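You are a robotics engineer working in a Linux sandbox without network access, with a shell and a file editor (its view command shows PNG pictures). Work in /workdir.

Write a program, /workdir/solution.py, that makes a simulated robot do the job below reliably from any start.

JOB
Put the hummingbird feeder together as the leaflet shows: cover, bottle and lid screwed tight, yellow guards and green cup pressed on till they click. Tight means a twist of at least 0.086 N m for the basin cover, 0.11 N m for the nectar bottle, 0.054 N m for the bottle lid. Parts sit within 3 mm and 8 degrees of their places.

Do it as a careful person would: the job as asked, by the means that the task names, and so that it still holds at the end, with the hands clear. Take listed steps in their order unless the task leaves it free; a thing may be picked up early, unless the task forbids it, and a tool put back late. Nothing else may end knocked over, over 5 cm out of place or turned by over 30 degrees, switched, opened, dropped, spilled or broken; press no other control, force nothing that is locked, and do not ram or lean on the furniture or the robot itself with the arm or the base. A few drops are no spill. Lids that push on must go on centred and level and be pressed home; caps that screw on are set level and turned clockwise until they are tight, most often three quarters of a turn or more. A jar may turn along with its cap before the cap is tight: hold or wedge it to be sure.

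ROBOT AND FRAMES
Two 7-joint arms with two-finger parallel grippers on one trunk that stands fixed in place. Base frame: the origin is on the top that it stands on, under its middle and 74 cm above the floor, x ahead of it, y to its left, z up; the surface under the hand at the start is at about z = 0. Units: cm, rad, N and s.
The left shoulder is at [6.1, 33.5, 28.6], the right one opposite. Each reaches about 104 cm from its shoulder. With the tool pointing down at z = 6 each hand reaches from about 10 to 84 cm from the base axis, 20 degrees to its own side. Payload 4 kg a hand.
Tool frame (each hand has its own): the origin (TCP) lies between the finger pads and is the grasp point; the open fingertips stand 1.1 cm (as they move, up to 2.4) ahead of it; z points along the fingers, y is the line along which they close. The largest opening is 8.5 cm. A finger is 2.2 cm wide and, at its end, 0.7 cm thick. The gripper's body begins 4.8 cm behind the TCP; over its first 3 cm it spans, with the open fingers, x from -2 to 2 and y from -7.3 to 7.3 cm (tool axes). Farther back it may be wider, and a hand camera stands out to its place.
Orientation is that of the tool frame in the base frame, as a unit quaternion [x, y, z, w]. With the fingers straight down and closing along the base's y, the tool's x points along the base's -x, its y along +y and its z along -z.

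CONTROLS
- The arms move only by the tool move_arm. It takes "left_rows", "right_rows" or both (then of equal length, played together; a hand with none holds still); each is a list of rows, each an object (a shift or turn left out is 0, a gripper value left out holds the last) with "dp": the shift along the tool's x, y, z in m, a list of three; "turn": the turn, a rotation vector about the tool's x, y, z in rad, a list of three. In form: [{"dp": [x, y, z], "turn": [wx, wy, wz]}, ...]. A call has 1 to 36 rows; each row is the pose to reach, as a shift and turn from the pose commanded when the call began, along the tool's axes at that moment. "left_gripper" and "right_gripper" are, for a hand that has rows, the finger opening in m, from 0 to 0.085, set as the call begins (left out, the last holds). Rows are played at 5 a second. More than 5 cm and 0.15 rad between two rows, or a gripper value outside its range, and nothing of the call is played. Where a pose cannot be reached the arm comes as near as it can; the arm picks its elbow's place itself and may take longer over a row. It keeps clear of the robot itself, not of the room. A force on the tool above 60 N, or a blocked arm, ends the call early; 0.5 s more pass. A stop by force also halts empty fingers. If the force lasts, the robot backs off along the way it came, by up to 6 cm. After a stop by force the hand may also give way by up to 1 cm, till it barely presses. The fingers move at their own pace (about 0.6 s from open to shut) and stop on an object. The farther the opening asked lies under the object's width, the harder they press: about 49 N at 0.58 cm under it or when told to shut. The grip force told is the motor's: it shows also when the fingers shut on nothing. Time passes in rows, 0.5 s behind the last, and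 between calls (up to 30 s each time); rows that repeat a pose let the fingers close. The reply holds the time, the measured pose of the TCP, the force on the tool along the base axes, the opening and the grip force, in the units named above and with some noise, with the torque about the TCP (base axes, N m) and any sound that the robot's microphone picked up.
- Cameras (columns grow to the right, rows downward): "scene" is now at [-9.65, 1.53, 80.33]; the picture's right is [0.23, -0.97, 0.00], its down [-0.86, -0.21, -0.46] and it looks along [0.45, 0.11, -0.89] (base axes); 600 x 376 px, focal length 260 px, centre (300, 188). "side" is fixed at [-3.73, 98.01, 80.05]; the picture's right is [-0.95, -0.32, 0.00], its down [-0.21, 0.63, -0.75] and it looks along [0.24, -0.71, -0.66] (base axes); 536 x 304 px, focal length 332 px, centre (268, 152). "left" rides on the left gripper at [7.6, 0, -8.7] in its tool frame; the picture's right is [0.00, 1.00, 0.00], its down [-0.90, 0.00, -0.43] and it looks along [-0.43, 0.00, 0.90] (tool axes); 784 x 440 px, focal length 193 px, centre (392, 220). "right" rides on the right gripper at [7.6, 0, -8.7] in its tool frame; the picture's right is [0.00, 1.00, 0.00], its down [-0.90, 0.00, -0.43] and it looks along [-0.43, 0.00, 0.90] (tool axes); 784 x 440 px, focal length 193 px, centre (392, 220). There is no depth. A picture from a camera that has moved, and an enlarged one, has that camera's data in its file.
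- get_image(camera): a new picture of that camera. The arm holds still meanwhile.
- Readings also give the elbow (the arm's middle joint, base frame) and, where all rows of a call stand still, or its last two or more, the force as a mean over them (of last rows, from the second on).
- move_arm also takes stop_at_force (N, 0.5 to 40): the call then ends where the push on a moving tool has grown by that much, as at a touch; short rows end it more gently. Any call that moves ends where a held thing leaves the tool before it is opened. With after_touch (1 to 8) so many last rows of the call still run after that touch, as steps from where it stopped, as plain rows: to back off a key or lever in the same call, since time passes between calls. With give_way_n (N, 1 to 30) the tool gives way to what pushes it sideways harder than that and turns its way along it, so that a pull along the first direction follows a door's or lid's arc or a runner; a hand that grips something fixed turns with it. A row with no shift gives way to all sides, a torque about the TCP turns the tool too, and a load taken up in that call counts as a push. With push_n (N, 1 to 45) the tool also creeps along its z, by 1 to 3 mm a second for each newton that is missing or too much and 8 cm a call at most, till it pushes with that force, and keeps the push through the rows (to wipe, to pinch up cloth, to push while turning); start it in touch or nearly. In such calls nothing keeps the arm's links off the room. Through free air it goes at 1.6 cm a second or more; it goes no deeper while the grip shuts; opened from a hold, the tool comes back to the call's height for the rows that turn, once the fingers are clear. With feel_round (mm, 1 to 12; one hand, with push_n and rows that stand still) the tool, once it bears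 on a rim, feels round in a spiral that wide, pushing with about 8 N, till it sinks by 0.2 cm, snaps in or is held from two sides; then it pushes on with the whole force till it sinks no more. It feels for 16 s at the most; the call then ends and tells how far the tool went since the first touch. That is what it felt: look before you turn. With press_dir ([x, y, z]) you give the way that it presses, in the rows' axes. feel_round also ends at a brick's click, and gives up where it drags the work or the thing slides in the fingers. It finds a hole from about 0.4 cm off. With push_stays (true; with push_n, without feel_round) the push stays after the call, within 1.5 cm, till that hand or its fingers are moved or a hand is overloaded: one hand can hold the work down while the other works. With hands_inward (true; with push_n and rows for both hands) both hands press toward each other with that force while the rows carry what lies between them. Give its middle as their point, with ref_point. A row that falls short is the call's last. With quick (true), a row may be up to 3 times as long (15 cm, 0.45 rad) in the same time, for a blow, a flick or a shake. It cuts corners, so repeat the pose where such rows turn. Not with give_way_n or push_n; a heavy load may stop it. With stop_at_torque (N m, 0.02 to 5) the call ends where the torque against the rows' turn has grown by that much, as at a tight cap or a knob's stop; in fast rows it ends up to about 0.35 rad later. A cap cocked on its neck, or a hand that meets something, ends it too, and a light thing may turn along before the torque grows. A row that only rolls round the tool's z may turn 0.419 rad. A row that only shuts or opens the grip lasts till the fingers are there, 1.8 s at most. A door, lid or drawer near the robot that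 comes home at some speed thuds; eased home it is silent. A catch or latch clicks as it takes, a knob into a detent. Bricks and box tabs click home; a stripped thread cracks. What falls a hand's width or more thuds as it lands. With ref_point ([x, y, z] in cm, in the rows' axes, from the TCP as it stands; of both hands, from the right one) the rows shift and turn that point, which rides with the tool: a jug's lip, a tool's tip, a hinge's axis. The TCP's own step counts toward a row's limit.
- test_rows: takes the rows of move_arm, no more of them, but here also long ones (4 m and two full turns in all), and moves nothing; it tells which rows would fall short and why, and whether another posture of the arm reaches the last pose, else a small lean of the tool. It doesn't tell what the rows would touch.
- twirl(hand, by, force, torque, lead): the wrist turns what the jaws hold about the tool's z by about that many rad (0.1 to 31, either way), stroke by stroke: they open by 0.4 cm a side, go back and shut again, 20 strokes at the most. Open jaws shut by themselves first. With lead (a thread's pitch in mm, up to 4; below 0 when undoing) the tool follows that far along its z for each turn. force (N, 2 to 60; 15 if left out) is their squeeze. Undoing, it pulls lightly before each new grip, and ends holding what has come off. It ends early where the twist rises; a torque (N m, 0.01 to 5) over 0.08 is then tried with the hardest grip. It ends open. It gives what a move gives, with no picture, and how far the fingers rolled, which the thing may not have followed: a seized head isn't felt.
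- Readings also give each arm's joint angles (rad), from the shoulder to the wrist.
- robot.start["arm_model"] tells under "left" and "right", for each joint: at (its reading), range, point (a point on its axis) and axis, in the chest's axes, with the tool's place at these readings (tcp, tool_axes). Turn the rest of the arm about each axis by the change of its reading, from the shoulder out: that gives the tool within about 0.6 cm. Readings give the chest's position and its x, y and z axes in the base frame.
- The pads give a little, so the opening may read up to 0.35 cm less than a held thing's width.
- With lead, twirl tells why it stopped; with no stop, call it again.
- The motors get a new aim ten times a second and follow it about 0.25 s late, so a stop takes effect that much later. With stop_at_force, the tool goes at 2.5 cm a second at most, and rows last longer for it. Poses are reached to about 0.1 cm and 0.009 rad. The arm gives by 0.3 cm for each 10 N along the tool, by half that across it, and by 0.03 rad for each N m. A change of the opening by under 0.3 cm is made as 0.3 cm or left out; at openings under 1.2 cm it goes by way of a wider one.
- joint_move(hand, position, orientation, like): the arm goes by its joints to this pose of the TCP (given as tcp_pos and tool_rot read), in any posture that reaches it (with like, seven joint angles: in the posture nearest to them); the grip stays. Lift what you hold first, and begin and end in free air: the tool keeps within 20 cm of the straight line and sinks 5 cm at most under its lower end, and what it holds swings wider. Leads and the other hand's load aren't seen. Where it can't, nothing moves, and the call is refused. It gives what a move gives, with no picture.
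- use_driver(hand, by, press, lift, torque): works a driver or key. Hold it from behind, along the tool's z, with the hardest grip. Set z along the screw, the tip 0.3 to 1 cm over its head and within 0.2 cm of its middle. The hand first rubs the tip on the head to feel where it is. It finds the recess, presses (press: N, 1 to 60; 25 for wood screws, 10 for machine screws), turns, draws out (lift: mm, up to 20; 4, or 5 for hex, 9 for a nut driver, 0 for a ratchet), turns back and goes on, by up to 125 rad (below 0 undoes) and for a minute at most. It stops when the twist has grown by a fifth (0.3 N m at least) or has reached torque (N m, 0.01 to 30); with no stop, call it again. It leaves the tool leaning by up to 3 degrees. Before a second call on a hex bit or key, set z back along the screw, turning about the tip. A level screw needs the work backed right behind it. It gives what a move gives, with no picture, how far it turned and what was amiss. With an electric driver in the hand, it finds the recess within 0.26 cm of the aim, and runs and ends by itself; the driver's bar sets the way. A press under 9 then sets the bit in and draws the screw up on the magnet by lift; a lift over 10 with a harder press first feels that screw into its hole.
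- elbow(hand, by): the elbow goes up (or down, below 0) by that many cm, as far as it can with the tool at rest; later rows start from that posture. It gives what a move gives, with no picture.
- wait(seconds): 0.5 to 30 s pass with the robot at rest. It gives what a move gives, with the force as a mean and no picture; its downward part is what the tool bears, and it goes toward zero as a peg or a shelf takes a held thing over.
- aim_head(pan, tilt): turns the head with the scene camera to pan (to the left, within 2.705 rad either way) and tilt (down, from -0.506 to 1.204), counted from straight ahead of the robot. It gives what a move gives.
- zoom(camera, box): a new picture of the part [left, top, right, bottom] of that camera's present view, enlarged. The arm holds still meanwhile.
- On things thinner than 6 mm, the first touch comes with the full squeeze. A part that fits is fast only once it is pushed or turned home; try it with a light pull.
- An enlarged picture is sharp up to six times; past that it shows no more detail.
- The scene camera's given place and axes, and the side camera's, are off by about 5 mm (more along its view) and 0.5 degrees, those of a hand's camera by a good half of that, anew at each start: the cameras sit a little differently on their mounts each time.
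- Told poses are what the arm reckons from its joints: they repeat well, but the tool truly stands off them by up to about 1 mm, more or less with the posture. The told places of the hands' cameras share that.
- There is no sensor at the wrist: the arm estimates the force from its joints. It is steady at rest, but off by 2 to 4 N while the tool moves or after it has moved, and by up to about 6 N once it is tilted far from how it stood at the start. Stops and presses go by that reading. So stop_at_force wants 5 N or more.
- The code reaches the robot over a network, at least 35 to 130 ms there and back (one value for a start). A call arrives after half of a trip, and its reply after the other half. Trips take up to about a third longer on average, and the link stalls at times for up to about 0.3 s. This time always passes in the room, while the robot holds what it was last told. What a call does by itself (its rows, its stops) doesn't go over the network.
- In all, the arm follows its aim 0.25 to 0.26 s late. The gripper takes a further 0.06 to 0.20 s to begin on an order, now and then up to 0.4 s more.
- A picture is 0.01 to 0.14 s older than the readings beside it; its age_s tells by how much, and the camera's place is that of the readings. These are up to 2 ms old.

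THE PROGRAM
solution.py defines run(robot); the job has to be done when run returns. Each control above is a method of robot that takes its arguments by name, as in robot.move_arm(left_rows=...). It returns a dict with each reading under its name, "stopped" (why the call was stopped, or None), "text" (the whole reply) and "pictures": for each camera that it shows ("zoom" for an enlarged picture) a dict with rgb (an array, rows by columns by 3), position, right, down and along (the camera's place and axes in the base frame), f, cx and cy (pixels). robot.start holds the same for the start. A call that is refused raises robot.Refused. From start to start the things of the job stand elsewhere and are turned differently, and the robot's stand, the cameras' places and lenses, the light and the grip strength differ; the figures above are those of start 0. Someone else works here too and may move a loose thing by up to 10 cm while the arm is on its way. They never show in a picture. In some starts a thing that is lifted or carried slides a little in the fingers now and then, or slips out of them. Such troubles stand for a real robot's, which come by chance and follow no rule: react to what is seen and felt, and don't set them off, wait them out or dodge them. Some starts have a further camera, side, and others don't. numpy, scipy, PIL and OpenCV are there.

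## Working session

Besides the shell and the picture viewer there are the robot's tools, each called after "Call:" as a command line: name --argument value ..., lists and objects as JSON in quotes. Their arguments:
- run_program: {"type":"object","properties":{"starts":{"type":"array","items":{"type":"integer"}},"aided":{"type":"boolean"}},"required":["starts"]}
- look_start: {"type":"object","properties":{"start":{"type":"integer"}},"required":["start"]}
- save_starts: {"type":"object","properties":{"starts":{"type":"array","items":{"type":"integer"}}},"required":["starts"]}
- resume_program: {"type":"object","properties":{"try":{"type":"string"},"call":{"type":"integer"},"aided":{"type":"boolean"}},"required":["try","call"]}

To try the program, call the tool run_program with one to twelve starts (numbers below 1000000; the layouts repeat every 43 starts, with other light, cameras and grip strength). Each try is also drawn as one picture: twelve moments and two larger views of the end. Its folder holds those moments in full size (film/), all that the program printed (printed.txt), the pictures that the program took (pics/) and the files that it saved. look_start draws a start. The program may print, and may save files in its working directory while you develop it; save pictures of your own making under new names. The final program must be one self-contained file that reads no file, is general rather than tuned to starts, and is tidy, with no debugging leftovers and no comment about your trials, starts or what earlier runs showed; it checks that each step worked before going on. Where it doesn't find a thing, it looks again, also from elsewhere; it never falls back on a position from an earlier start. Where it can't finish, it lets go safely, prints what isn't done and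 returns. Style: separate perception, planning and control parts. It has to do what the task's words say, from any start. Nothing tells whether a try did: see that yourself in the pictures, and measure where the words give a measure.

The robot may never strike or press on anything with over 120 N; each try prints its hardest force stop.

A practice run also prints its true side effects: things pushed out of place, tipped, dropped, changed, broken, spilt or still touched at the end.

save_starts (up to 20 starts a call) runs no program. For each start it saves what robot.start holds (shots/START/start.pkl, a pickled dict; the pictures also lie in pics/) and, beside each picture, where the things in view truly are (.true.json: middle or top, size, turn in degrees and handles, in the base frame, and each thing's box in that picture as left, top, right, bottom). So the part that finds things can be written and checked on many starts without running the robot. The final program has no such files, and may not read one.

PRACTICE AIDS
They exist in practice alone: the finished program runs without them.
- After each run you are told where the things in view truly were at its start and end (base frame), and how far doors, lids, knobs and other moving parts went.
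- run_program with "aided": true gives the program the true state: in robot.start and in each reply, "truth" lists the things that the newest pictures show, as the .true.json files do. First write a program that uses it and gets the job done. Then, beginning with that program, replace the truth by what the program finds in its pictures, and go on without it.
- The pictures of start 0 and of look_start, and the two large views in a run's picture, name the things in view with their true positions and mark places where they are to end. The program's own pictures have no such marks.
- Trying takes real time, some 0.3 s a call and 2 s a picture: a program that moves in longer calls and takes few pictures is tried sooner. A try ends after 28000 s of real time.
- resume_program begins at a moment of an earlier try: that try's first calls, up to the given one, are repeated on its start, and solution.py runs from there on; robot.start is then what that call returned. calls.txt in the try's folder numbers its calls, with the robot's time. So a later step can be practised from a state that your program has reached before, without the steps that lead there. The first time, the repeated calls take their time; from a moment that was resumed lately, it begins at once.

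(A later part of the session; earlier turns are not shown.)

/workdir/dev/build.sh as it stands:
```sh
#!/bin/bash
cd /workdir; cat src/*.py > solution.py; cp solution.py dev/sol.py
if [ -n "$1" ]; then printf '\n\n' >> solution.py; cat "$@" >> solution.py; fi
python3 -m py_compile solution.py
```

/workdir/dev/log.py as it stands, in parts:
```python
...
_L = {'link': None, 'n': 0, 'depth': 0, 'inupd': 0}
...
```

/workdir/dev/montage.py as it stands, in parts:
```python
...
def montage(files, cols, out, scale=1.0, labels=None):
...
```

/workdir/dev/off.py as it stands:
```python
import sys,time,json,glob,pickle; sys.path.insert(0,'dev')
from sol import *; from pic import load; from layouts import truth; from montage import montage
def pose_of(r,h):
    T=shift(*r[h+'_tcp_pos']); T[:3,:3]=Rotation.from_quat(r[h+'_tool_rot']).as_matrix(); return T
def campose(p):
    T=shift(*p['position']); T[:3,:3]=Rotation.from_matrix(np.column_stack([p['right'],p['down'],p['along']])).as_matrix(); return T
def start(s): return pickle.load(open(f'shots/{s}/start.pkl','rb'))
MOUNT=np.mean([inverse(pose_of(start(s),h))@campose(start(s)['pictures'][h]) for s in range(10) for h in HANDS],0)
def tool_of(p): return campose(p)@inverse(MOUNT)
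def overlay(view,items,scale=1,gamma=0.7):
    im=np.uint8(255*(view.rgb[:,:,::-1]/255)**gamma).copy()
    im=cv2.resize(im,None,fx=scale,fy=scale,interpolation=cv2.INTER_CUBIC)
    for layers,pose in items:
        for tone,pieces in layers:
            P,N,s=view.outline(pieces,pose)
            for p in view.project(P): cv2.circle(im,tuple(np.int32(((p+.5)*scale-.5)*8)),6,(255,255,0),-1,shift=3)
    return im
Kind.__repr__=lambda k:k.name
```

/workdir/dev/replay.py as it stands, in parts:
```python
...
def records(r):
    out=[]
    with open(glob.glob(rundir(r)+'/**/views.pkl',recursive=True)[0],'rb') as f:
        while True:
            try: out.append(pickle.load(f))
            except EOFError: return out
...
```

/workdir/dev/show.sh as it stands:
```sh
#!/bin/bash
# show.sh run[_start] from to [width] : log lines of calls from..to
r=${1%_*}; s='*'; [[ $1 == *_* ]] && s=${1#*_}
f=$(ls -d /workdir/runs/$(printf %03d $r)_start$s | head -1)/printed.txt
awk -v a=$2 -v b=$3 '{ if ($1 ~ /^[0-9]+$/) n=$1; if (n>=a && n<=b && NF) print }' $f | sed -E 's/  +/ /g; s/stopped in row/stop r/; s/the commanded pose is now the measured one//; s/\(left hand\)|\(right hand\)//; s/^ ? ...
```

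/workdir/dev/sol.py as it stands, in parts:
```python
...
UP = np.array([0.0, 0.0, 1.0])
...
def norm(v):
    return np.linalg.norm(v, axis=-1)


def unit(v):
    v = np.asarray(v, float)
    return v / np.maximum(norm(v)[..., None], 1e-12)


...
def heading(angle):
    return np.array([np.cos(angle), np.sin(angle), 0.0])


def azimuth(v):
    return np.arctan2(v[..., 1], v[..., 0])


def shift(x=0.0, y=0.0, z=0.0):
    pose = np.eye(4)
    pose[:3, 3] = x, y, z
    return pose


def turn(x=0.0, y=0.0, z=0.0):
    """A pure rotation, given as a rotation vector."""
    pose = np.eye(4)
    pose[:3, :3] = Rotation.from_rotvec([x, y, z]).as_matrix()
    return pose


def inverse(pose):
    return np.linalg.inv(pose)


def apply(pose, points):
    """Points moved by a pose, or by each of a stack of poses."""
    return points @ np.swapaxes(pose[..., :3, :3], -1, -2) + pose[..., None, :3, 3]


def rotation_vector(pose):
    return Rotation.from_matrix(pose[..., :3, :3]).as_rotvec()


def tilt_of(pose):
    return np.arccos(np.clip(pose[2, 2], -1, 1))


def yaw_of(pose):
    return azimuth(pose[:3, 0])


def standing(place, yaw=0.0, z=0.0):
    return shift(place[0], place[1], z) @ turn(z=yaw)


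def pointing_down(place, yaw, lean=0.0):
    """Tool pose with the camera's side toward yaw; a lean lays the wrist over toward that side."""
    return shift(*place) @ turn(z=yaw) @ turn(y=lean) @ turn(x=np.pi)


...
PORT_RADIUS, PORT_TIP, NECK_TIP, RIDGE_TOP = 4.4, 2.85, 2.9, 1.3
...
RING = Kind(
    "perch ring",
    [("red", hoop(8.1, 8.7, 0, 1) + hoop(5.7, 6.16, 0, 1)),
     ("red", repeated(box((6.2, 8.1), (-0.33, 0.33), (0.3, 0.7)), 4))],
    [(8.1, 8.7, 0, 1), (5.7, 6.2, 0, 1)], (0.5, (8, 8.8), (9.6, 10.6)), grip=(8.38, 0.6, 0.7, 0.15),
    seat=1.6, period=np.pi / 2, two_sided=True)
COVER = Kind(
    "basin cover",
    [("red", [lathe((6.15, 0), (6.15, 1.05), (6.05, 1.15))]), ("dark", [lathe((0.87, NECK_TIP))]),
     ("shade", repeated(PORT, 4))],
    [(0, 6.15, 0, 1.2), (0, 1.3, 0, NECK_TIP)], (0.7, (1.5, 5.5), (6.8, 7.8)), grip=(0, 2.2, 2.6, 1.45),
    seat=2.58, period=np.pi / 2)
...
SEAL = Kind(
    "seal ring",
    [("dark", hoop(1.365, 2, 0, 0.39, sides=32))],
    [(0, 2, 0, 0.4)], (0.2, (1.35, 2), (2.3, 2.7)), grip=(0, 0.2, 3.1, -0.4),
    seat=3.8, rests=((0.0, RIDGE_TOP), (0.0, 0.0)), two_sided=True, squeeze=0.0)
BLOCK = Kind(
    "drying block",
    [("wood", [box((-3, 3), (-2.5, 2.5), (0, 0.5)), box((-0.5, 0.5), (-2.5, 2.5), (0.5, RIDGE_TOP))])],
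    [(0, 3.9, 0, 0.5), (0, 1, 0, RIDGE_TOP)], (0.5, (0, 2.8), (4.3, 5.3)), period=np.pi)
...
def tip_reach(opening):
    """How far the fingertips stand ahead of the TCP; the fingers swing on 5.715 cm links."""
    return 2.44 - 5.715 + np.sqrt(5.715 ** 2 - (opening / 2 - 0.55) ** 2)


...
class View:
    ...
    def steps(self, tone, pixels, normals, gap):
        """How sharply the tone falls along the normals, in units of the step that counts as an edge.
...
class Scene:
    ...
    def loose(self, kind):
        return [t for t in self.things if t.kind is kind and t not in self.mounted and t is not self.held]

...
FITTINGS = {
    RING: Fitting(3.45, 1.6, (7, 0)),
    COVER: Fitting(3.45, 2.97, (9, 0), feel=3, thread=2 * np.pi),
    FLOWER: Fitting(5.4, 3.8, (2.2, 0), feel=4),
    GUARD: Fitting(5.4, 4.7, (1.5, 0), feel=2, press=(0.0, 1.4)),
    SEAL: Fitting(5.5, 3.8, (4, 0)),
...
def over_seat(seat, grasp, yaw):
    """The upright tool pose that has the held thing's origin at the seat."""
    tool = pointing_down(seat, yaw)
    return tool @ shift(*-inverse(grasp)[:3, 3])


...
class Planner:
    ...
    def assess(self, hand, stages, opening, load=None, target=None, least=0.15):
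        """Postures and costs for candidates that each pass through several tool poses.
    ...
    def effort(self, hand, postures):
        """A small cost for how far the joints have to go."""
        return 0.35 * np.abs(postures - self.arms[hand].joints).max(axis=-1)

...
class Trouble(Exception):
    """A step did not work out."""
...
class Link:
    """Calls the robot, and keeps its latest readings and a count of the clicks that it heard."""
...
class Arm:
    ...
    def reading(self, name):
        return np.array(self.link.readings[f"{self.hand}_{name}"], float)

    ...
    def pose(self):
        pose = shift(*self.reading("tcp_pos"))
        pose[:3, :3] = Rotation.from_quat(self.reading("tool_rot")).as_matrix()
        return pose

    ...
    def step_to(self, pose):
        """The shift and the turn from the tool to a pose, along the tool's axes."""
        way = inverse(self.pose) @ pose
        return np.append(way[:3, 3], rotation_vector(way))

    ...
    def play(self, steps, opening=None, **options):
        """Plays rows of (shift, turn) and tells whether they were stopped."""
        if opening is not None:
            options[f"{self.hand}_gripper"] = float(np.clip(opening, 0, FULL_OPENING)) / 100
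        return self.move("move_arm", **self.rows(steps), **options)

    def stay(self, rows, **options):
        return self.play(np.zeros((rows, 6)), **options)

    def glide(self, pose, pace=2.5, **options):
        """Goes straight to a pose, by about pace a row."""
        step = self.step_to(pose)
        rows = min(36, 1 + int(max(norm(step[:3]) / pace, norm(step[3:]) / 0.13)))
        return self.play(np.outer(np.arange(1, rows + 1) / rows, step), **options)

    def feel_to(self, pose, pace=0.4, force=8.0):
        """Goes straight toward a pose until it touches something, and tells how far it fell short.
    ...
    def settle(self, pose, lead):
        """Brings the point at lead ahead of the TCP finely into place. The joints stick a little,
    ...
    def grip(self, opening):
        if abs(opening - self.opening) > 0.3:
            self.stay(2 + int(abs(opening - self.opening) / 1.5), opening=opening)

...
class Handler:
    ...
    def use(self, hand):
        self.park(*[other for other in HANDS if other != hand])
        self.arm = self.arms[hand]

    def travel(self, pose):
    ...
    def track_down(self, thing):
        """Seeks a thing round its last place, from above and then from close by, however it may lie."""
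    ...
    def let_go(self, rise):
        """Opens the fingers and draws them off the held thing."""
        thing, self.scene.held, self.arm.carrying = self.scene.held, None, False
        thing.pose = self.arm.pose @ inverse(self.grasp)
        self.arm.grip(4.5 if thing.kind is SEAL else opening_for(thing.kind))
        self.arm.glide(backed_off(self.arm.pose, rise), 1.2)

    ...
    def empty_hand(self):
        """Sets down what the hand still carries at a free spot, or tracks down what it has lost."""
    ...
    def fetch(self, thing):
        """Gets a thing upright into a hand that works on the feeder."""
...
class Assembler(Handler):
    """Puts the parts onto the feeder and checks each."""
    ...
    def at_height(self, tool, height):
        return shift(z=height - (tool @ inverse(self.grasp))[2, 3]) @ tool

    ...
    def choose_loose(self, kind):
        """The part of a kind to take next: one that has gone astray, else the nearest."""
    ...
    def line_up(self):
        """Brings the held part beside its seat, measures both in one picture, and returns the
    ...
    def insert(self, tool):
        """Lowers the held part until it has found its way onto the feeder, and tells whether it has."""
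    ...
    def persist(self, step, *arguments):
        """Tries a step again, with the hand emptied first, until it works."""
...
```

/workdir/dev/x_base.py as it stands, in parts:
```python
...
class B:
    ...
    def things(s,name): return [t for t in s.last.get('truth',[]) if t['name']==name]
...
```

Call:
run_program --starts '[5]' --aided true

```text
start 5: the program ran to its end; ended at 319 s after 207 calls; force stops 0; side effects: none; picture: runs/058_start5/film.png
truly, at the start (base frame, cm): feeder basin middle [34.4, 21.0, 1.7], turned 149.0 degrees; perch ring middle [36.4, 45.2, 0.5], turned 117.0 degrees; port flower middle [28.0, -0.4, 0.4], turned -55.0 degrees; port flower middle [19.2, -23.6, 0.4], turned 61.0 degrees; port flower middle [30.9, 6.3, 0.4], turned -83.0 degrees; port flower middle [18.6, -0.4, 0.4], turned -172.0 degrees; seal ring middle [39.6, 2.4, 1.5], turned -95.0 degrees; basin cover middle [32.9, 67.2, 1.5], turned 29.0 degrees; bee guard middle [13.7, 30.2, 0.7], turned 51.0 degrees; bee guard middle [13.3, -2.6, 0.7], turned 31.0 degrees; bee guard middle [24.1, 7.0, 0.7], turned 103.0 degrees; bee guard middle [37.7, -28.5, 0.7], turned 166.0 degrees; nectar bottle middle [47.1, -13.6, 2.6], turned 22.0 degrees; bottle lid middle [17.2, 17.9, 1.2], turned -62.0 degrees; ant moat middle [7.0, -8.8, 2.4], turned -146.0 degrees; drying block middle [39.6, 2.4, 0.7], turned -95.0 degrees
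truly, at the end (base frame, cm): feeder basin middle [34.7, 21.4, 1.7], turned 110.0 degrees; perch ring middle [34.7, 21.5, 2.1], turned 78.0 degrees; port flower middle [28.0, -0.4, 0.4], turned -55.0 degrees; port flower middle [19.2, -23.6, 0.4], turned 61.0 degrees; port flower middle [30.9, 6.3, 0.4], turned -83.0 degrees; port flower middle [18.6, -0.4, 0.4], turned -172.0 degrees; seal ring middle [34.6, 21.5, 5.1], turned 18.0 degrees; basin cover middle [34.7, 21.4, 4.0], turned -26.0 degrees; bee guard middle [13.7, 30.2, 0.7], turned 51.0 degrees; bee guard middle [13.3, -2.6, 0.7], turned 31.0 degrees; bee guard middle [24.1, 7.0, 0.7], turned 103.0 degrees; nectar bottle middle [47.1, -13.6, 2.6], turned 22.0 degrees; bottle lid middle [17.2, 17.9, 1.2], turned -62.0 degrees; ant moat middle [7.0, -8.8, 2.4], turned -146.0 degrees; drying block middle [39.7, 2.4, 0.7], turned -95.0 degrees; leaflet middle [61.7, 37.4, 13.3], turned -91.0 degrees
                                                                                                                                                                                                                                                                                                                                                                                                                                                                                                                                                                                                                                                                                                                                                                                                                                                                                                                                                                                          
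                                                                                                                                                                                                                                                                                                                                                                                                                                                                                                                                                                                                                                                                                                                                                                                                                                                                                                                                                                                                                                                                                                                                                                                                                                                                                                                                                                                                                                                                                                                                                            
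TROUBLES []
END calls 207 t 319.1 mounted 3
```

```bash
cd /workdir && sed -n '/^RESULTS/,$p' runs/058_start5/printed.txt | cut -c1-150 | grep -v '^ *$'
```

```text
RESULTS
-- (0, 0) u5.90 w2.97 g1.7 t0 z5.90 d[0.1 0. ] Fz2.0
u5.70 w2.97 g2.6 t0 z5.70 d[0. 0.] Fz1.7
u5.59 w2.97 g2.1 t0 z5.60 d[0. 0.] Fz2.3
u5.44 w2.97 g2.2 t0 z5.50 d[0.1 0. ] Fz4.4
u5.27 w2.97 g2.2 t0 z5.50 d[0.1 0. ] Fz4.8
u5.15 w2.97 g2.8 t0 z5.50 d[0.1 0. ] Fz5.1
u4.87 w3.27 g0.1 t2 z5.50 d[ 0.1 -0.1] Fz3.1
u4.79 w3.12 g2.2 t1 z5.45 d[ 0.  -0.1] Fz3.4
u4.65 w3.09 g1.9 t2 z5.50 d[ 0.  -0.1] Fz2.7
-- (0, 0) u5.90 w3.15 g1.6 t1 z5.90 d[0.1 0. ] Fz-0.5
u5.69 w3.15 g1.6 t1 z5.70 d[0.1 0. ] Fz-0.5
u5.53 w3.15 g1.3 t0 z5.50 d[0.1 0. ] Fz-0.1
u5.42 w3.15 g0.7 t2 z5.50 d[0. 0.] Fz0.6
u5.19 w3.15 g1.7 t2 z5.45 d[-0.1 -0. ] Fz0.7
u5.12 w3.15 g0.8 t1 z5.45 d[-0.1 -0.1] Fz0.6
u4.90 w3.21 g1.8 t3 z5.40 d[-0.1 -0.1] Fz0.9
u4.76 w3.15 g2.0 t3 z5.40 d[-0.2 -0.2] Fz0.5
u4.65 w3.21 g1.8 t4 z5.40 d[-0.2 -0.2] Fz1.0
1 trouble stayed on the neck
2 trouble the fingers missed the seal ring
3 trouble the fingers missed the seal ring
4 trouble the fingers missed the seal ring
TROUBLES []
END calls 207 t 319.1 mounted 3
```

```bash
cd /workdir && n=$(grep "> line_up" runs/058_start5/printed.txt | sed -n 4p | awk '{print $1}'); dev/show.sh 58_5 $((n+12)) $((n+40)) 150 | grep -E " \. |RESULT|TROUBLE|fit_held|examine" | sed -E 's/Tz [-0-9.]+ //; s/stops so far.*//; s/in tool.*rot/rot/' | cut -c1-135; python3 - <<'EOF'
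import sys; sys.path.insert(0,'dev')
from replay import *
R=records('58_5'); ims=[]
for d in R:
    if 97<d['n']<150 and d['held'] is not None: print(d['n'],end=' '); ims.append((d['n'],cv2.imdecode(d['rgb'],1)))
ims=[ims[i] for i in (1,2,5,6)] if len(ims)>6 else ims
montage([cv2.resize(i,(784,int(784*i.shape[0]/i.shape[1]))) for _,i in ims],2,'view/m.png',0.8,labels=[n for n,_ in ims])
EOF
```

```text
141 . r 2r [34.55,21.42,7.19] F [0.8,1.9,0.7] w 3.15 g 1.7 
142 . r 2r [34.56,21.44,7.12] F [0.3,2.1,0.6] w 3.15 g 0.8 
144 . r 2r [34.54,21.45,6.9] F [-0.9,1.0,0.9] w 3.21 g 1.8 
145 . r 2r [34.55,21.43,6.76] F [-1.4,0.5,0.5] w 3.15 g 2.0 
146 . r 2r [34.53,21.44,6.65] F [-1.6,1.4,1.0] w 3.21 g 1.8 
147 . r 8r [34.53,21.42,8.96] F [0.4,0.8,-2.8] w 3.15 g 1.0 
148 . r 3r {gripper: 0.031} [34.52,21.41,8.91] F [0.2,0.9,-2.8] w 3.12 g 0.1 
149 . r 2r {gripper: 0.045} [34.55,21.42,8.91] F [-0.2,1.7,-2.7] w 4.53 g 0.0 
150 . r 3r [34.53,21.4,12.02] F [0.6,2.2,-1.3] w 4.53 g 0.2 
151 . r J [24.07,29.67,22.01] F [0.6,0.9,-0.5] w 4.53 g 0.1 
153 . r J [36.41,8.16,22.0] F [0.1,2.5,-0.2] w 4.53 g 0.1 
155 . r J [25.64,21.05,15.09] F [-0.1,0.7,-0.2] w 4.53 g 0.1 
157 . r J [38.79,13.46,15.15] F [-0.6,1.4,0.0] w 4.53 g 0.1 
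158 < examine ring [34.52 21.51] z4.99 y120 t24.3 s0.65 TRUE [34.5,21.4] y14.0 t25 z[3.7,6.4] 
159 . r 2r {gripper: 0.049} [38.76,13.49,15.11] F [-0.7,1.5,0.0] w 4.92 g 0.2 
160 . r J [32.9,23.1,13.78] F [0.1,0.9,-0.7] w 4.92 g 0.1 
162 . r 1r [32.93,23.09,13.78] F [0.2,1.0,-0.7] w 4.92 g 0.1 
163 . r 12r {saf: 12} [33.79,22.19,8.29] F [-1.1,2.0,0.5] w 4.92 g 0.0 
164 . r 4r {saf: 10} [33.99,22.1,6.82] F [-1.2,2.0,-0.6] w 4.92 g 0.0 
165 . r 6r {gripper: 0.031} [34.04,22.13,6.85] F [-2.0,-1.1,1.4] w 3.96 g 50.2 
166 . r 2r {gripper: 0.049} [34.04,22.12,6.85] F [-1.1,0.7,0.2] w 4.95 g 0.1 
167 . r 3r [32.85,23.1,13.75] F [-0.8,1.2,-1.7] w 4.95 g 0.0 
168 . r J [22.09,16.47,21.98] F [0.7,0.2,-1.3] w 4.95 g 0.1 
102 106 109 132 136 140 143 
```

View /workdir/view/m.png

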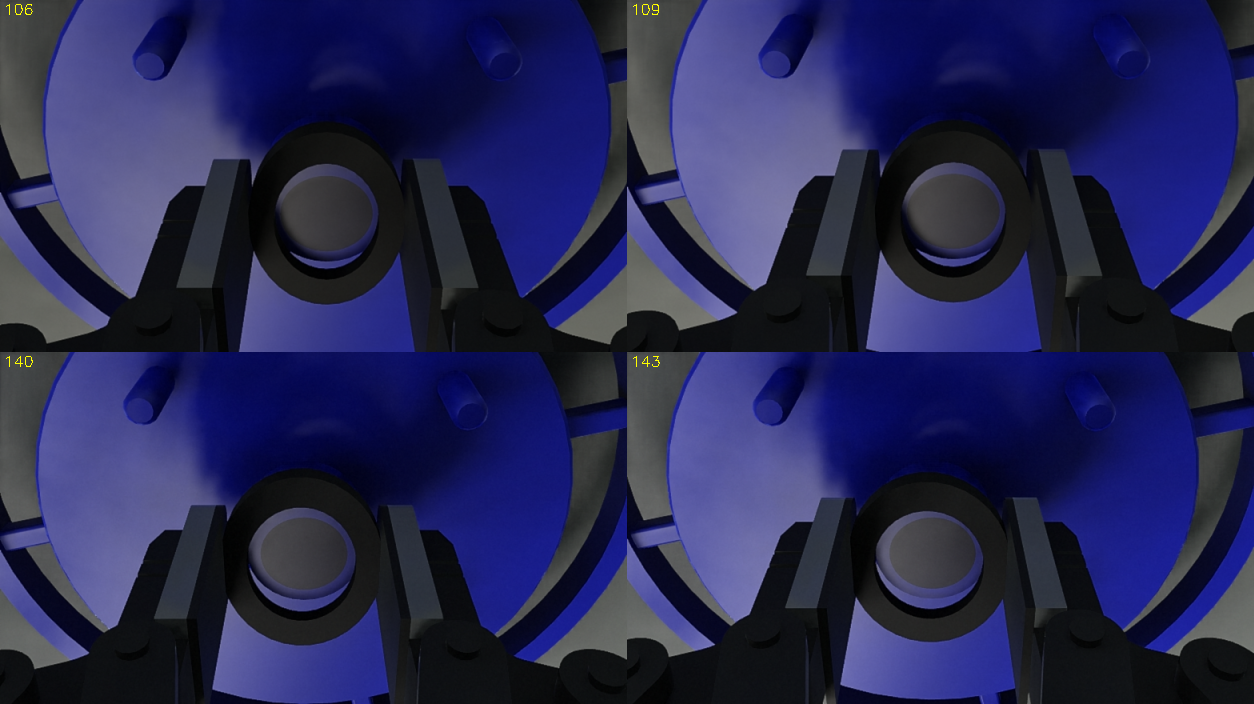

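```bash
cd /workdir && cat > dev/e_seal.py <<'EOF'

def _tr(name='seal ring'):
    return [t for t in _L['link'].readings['truth'] if t['name'] == name][0]
def _st(A):
    t, c = _tr(), _tr('basin cover'); arm = A.arm
    d = arm.pose[:3, :3].T @ np.append(np.subtract(t['centre'][:2], c['centre'][:2]), 0)
    return '[w%.2f g%.0f t%d z%.2f d%.1f,%.1f]' % (arm.opening, arm.reading('grasp_force'), t['tilt'], np.mean(t['foot_top_z']) - 0.2, d[0], d[1])

def _put_back(A, seal):
    arm = A.arm
    arm.carrying = False
    arm.glide(shift(z=2.7) @ arm.pose, 0.3, **{'opening': 3.1}); arm.stay(2)
    t = _tr(); pose = standing(t['centre'], yaw_of(seal.pose), np.mean(t['foot_top_z']) - 0.2)
    if pose[2, 3] < 6: raise Trouble('stayed on the neck')
    arm.glide(pointing_down(arm.pose[:3, 3], yaw_of(arm.pose)))
    t = _tr(); pose = standing(t['centre'], yaw_of(seal.pose), np.mean(t['foot_top_z']) - 0.2)
    A.grasp = inverse(pose) @ arm.pose
    b = A.scene.loose(BLOCK)[0]
    tool = min((over_seat(b.place + RIDGE_TOP * UP, A.grasp, yaw_of(b.pose) + k * np.pi) for k in (0, 1)), key=lambda p: norm(arm.step_to(p)[3:]))
    A.scene.held = None
    A.travel(shift(z=4) @ tool); arm.glide(shift(z=1) @ tool); arm.glide(shift(z=-0.05) @ tool, 0.3)
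    A.scene.held = seal; A.let_go(6); seal.pose = standing(b.place, 0, RIDGE_TOP)

def _way(arm, start, edge, keys, **k):
    """keys: rows, tilt, dx, dz in the frame start"""
    t = np.cumsum([k[0] for k in keys]); steps = []
    for i in range(1, t[-1] + 1):
        a, dx, dz = (np.interp(i, t, [k[j] for k in keys]) for j in (1, 2, 3))
        steps.append(start @ shift(dx, 0, dz) @ shift(*edge) @ turn(y=a) @ shift(*-edge))
    first = start @ shift(keys[0][2], 0, keys[0][3]) @ shift(*edge) @ turn(y=keys[0][1]) @ shift(*-edge)
    ways = [inverse(first) @ s for s in steps]
    return arm.play(np.array([np.append(w[:3, 3], rotation_vector(w)) for w in ways]), **k)

def _hook(A, res, alpha, depth, back, over, opening):
    arm = A.arm; start = arm.pose
    edge = (inverse(A.grasp)[:3, 3]) + (-1.365, 0, 0)
    down = A.underside - FITTINGS[SEAL].rim + depth
    arm.carrying = False
    _way(arm, start, edge, [(0, 0, 0, 0), (4, alpha, -back, 0), (4, alpha, -back, down)]); res[-1] += _st(A)
    _way(arm, start, edge, [(0, alpha, -back, down), (7, alpha, over, down)], opening=opening); res[-1] += _st(A)
    _way(arm, start, edge, [(0, alpha, over, down), (7, 0, over, down), (1, 0, over, down), (3, 0, 0.1, down + 0.3)]); res[-1] += _st(A)
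    arm.feel_to(A.at_height(arm.pose, SEAL.seat + 0.45), 0.2, 5); res[-1] += _st(A)

def _finish(A, seal, res):
    """regrip a hanging seal and level it"""
    tilt = tilt_of(seal.pose); high = -unit(seal.pose[:3, 2] * (1, 1, 0)); arm = A.arm
    best = []
    for hand in A.planner.site_hands:
        for side in (1, -1):
            tool = pointing_down(seal.middle, azimuth(side * high), side * tilt / 2) @ shift(z=0.45 - tip_reach(4.0))
            q, c = A.planner.assess(hand, [(shift(z=4) @ tool)[None]], 4.5, None, seal, -0.3)
            best.append((c[0] + A.planner.effort(hand, q[0]), hand, tool))
    _, hand, tool = min(best, key=lambda b: b[0]); A.use(hand); arm = A.arm
    arm.grip(4.6); A.travel(shift(z=3) @ tool); arm.glide(shift(z=1.5) @ tool); arm.feel_to(tool); arm.stay(5, opening=3.4); res[-1] += ' FIN t%.0f' % np.degrees(tilt) + _st(A)
    pivot = apply(seal.pose, 1.365 * unit(seal.pose[:3, :3].T @ -UP * (1, 1, 0))[None])[0]
    axis = np.cross(UP, high); start = arm.pose; steps = []
    for i in range(1, 11):
        s = min(i / 8, 1)
        steps.append(arm.step_to(shift(*(0.2 * min(i / 3, 1) * high + s * (4.9 - pivot[2]) * UP)) @ shift(*pivot) @ turn(*axis * tilt * s) @ shift(*-pivot) @ start))
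    arm.play(np.array(steps)); res[-1] += _st(A)
    arm.feel_to(shift(z=-0.4) @ arm.pose, 0.2, 5); res[-1] += _st(A)
    A.scene.held = seal; A.grasp = inverse(standing(A.scene.site, 0, 4.5)) @ arm.pose

def _run(robot):
    A = Assembler(Link(robot))
    A.persist(A.begin); A.persist(A.place_basin)
    for kind in (RING, COVER): A.persist(A.mount, kind)
    seal = A.choose_loose(SEAL); res = []
    for trial in range(16):
        try:
            res.append('%d ' % trial)
            A.empty_hand()
            if seal not in A.scene.things: A.scene.things.append(seal); A.track_down(seal)
            if norm((seal.middle - A.scene.site)[:2]) < 1.5:
                if tilt_of(seal.pose) < 0.1: res[-1] += 'seated'; break
                _finish(A, seal, res)
            else:
                A.fetch(seal)
                off = 0.15 * heading(trial * 2.4); var = [(0.35, 0.35, 0.7, 0.3, None), (0.35, 0.35, 0.7, 0.3, 3.6)][trial % 2]
                tool = A.line_up() @ shift(*off); arm = A.arm
                arm.glide(A.at_height(tool, 7.0)); arm.settle(A.at_height(tool, 5.85), inverse(A.grasp)[2, 3])
                res[-1] += '%s %s' % (var[-1], off[:2]) + _st(A)
                _hook(A, res, *var)
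            if _tr()['tilt'] > 12 or trial % 5 == 4 and 0: A.let_go(4); A.track_down(seal)
            else: _put_back(A, seal)
        except Trouble as e:
            res[-1] += ' trouble %s' % e
    _L['troubles'] = []; print('RESULTS\n' + '\n'.join(res)); print(' ' * 1500)
EOF
dev/build.sh dev/log.py dev/e_seal.py
```

```text
(no output)
```

Call:
run_program --starts '[5]' --aided true

```text
start 5: the program ran to its end; ended at 413 s after 258 calls; force stops 0; side effects: none; picture: runs/059_start5/film.png
truly, at the start (base frame, cm): feeder basin middle [34.4, 21.0, 1.7], turned 149.0 degrees; perch ring middle [36.4, 45.2, 0.5], turned 117.0 degrees; port flower middle [28.0, -0.4, 0.4], turned -55.0 degrees; port flower middle [19.2, -23.6, 0.4], turned 61.0 degrees; port flower middle [30.9, 6.3, 0.4], turned -83.0 degrees; port flower middle [18.6, -0.4, 0.4], turned -172.0 degrees; seal ring middle [39.6, 2.4, 1.5], turned -95.0 degrees; basin cover middle [32.9, 67.2, 1.5], turned 29.0 degrees; bee guard middle [13.7, 30.2, 0.7], turned 51.0 degrees; bee guard middle [13.3, -2.6, 0.7], turned 31.0 degrees; bee guard middle [24.1, 7.0, 0.7], turned 103.0 degrees; bee guard middle [37.7, -28.5, 0.7], turned 166.0 degrees; nectar bottle middle [47.1, -13.6, 2.6], turned 22.0 degrees; bottle lid middle [17.2, 17.9, 1.2], turned -62.0 degrees; ant moat middle [7.0, -8.8, 2.4], turned -146.0 degrees; drying block middle [39.6, 2.4, 0.7], turned -95.0 degrees
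truly, at the end (base frame, cm): feeder basin middle [35.1, 20.4, 1.7], turned 108.0 degrees; perch ring middle [35.2, 20.4, 2.1], turned 84.0 degrees; port flower middle [28.0, -0.4, 0.4], turned -55.0 degrees; port flower middle [19.2, -23.6, 0.4], turned 61.0 degrees; port flower middle [30.9, 6.3, 0.4], turned -83.0 degrees; port flower middle [18.6, -0.4, 0.4], turned -172.0 degrees; seal ring middle [35.1, 20.4, 4.0], turned 33.0 degrees; basin cover middle [35.1, 20.4, 4.0], turned -17.0 degrees; bee guard middle [13.7, 30.2, 0.7], turned 51.0 degrees; bee guard middle [13.3, -2.6, 0.7], turned 31.0 degrees; bee guard middle [24.1, 7.0, 0.7], turned 103.0 degrees; bee guard middle [37.7, -28.5, 0.7], turned 166.0 degrees; nectar bottle middle [47.1, -13.6, 2.6], turned 22.0 degrees; bottle lid middle [17.2, 17.9, 1.2], turned -62.0 degrees; ant moat middle [7.0, -8.8, 2.4], turned -146.0 degrees; drying block middle [39.6, 2.4, 0.7], turned -95.0 degrees
                                                                                                                                                                                                                                                                                                                                                                                                                                                                                                                                                                                                                                                                                                                                                                                                                                                                                                                                                                                          
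                                                                                                                                                                                                                                                                                                                                                                                                                                                                                                                                                                                                                                                                                                                                                                                                                                                                                                                                                                                                                                                                                                                                                                                                                                                                                                                                                                                                                                                                                                                                                            
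TROUBLES []
END calls 258 t 412.9 mounted 3
```

```bash
cd /workdir && sed -n '/^RESULTS/,$p' runs/059_start5/printed.txt | cut -c1-230 | grep -v '^ *$'
```

```text
RESULTS
0 None [0.15 0.  ][w3.15 g2 t0 z5.80 d0.2,-0.0][w3.15 g1 t20 z5.65 d-0.6,0.0][w2.97 g0 t154 z4.60 d-2.7,-0.9][w2.97 g0 t154 z4.60 d-3.0,-0.8][w2.97 g1 t154 z4.60 d-3.0,-0.8]
1  trouble the seal ring slipped out of the fingers
2  trouble the fingers missed the seal ring
3  trouble the fingers missed the seal ring
4  trouble the fingers missed the seal ring
5  trouble the fingers missed the seal ring
6  trouble the seal ring slipped out of the fingers
7 3.6 [-0.07 -0.13][w3.12 g2 t180 z5.75 d-0.0,-0.1][w3.12 g1 t160 z5.45 d-0.8,-0.2][w3.60 g0 t141 z5.00 d-0.6,-0.2][w3.60 g1 t142 z5.00 d-0.2,-0.2][w3.63 g2 t142 z5.00 d-0.2,-0.2]
8  FIN t39[w3.93 g30 t142 z5.00 d0.4,-0.0][w3.93 g29 t179 z4.80 d0.0,0.0][w3.93 g30 t178 z4.75 d0.0,0.0]
9 seated
TROUBLES []
END calls 258 t 412.9 mounted 3
```

```bash
cd /workdir && dev/show.sh 59_5 106 225 150 | grep -E "gripper: 0.031|saf: 10|TROUBLE|examine|next_move|fit_held" | sed -E 's/Tz [-0-9.]+ //; s/stops so far.*//; s/in tool.*rot/rot/' | cut -c1-135; dev/show.sh 59_5 100 105 150 | grep "TRUE.*" | head -3
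```

```text
116 < examine ring [31.42 20.5 ] z4.65 y-121 t24.1 s0.60 TRUE [31.4,20.4] y43.0 t155 z[3.5,6.1] 
116 < next_move Move(right c3.3 lean0 goal None) 
119 < next_move Move(right c2.9 lean0 goal None) 
122 . r 5r {saf: 10} [30.75,20.18,6.45] F [-1.3,1.1,-0.6] w 4.92 g 0.6 
123 . r 6r {gripper: 0.031} [30.75,20.16,6.43] F [-0.3,0.6,-1.7] w 3.24 g 2.7 
124 !! TROUBLE close_on the seal ring slipped out of the fingers
134 < examine ring [31.3 19.38] z3.86 y-0 t0.0 s0.68 TRUE [31.3,19.3] y67.0 t180 z[3.8,4.2] 
134 < next_move Move(right c2.2 lean0 goal None) 
137 < next_move Move(right c2.1 lean0 goal None) 
140 . r 5r {saf: 10} [31.34,19.32,7.61] F [-0.9,-1.2,2.1] w 4.92 g 0.0 stop r 4 : the force on the tool changed by as much as was asked
141 . r 5r {saf: 10} [31.35,19.32,7.61] F [-0.9,0.0,0.3] w 4.92 g 0.2 stop r 3 : the force on the tool changed by as much as was asked;
150 < examine ring [31.31 19.41] z3.86 y-0 t0.0 s0.81 TRUE [31.3,19.3] y67.0 t180 z[3.8,4.2] 
150 !! TROUBLE close_on the fingers missed the seal ring
150 < next_move Move(right c2.2 lean0 goal None) 
152 < next_move Move(right c2.1 lean0 goal None) 
155 . r 5r {saf: 10} [31.36,19.35,7.58] F [-1.4,1.1,1.6] w 4.95 g 0.1 stop r 4 : the force on the tool changed by as much as was asked;
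156 . r 5r {saf: 10} [31.28,19.39,7.6] F [0.3,0.4,0.6] w 4.95 g 0.3 stop r 3 : the force on the tool changed by as much as was asked; t
165 < examine ring [31.31 19.45] z3.89 y60 t0.0 s0.74 TRUE [31.3,19.3] y67.0 t180 z[3.8,4.2] 
165 !! TROUBLE close_on the fingers missed the seal ring
165 < next_move Move(right c2.2 lean0 goal None) 
167 < next_move Move(right c2.1 lean0 goal None) 
170 . r 5r {saf: 10} [31.32,19.45,7.57] F [-1.0,1.1,1.6] w 4.95 g 0.1 stop r 4 : the force on the tool changed by as much as was asked;
171 . r 5r {saf: 10} [31.21,19.44,7.62] F [0.0,-0.8,1.7] w 4.95 g 0.1 stop r 4 : the force on the tool changed by as much as was asked;
180 < examine ring [31.31 19.47] z3.91 y60 t0.0 s0.61 TRUE [31.3,19.4] y67.0 t180 z[3.8,4.2] 
180 !! TROUBLE close_on the fingers missed the seal ring
180 < next_move Move(right c2.2 lean0 goal None) 
182 < next_move Move(right c2.1 lean0 goal None) 
185 . r 5r {saf: 10} [31.41,19.49,7.54] F [0.1,0.9,1.2] w 4.95 g 0.1 stop r 4 : the force on the tool changed by as much as was asked; 
186 . r 5r {saf: 10} [31.42,19.49,7.55] F [0.5,0.0,2.1] w 4.95 g 0.2 stop r 4 : the force on the tool changed by as much as was asked; 
195 < examine ring [31.33 19.54] z3.93 y-0 t0.0 s0.66 TRUE [31.3,19.4] y67.0 t180 z[3.8,4.2] 
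195 !! TROUBLE close_on the fingers missed the seal ring
195 < next_move Move(right c2.2 lean0 goal None) 
197 < next_move Move(right c2.0 lean0 goal None) 
200 . r 4r {saf: 10} [31.33,19.44,5.91] F [0.0,0.9,1.3] w 4.95 g 0.5 
201 . r 6r {gripper: 0.031} [31.29,19.6,6.16] F [0.0,2.0,2.4] w 3.21 g 1.7 
202 !! TROUBLE close_on the seal ring slipped out of the fingers
212 < examine ring [31.37 19.62] z3.86 y-120 t0.0 s0.77 TRUE [31.4,19.5] y68.0 t180 z[3.8,4.2] 
212 < next_move Move(right c2.3 lean0 goal None) 
215 < next_move Move(right c2.1 lean0 goal None) 
218 . r 5r {saf: 10} [31.36,19.63,5.94] F [0.5,2.0,1.1] w 4.95 g 0.0 
219 . r 6r {gripper: 0.031} [31.41,19.67,6.15] F [0.3,0.9,4.0] w 3.12 g 1.7 
222 < fit_held ring [30.91 19.28] z7.01 y-153 t0.3 s0.97 TRUE [30.9,19.2] y35.0 t180 z[6.9,7.3] rot [0
222 < fit_held ring [30.9 19.27] z6.99 y-153 t0.3 s0.97 TRUE [30.9,19.2] y35.0 t180 z[6.9,7.3] rot [0.
```

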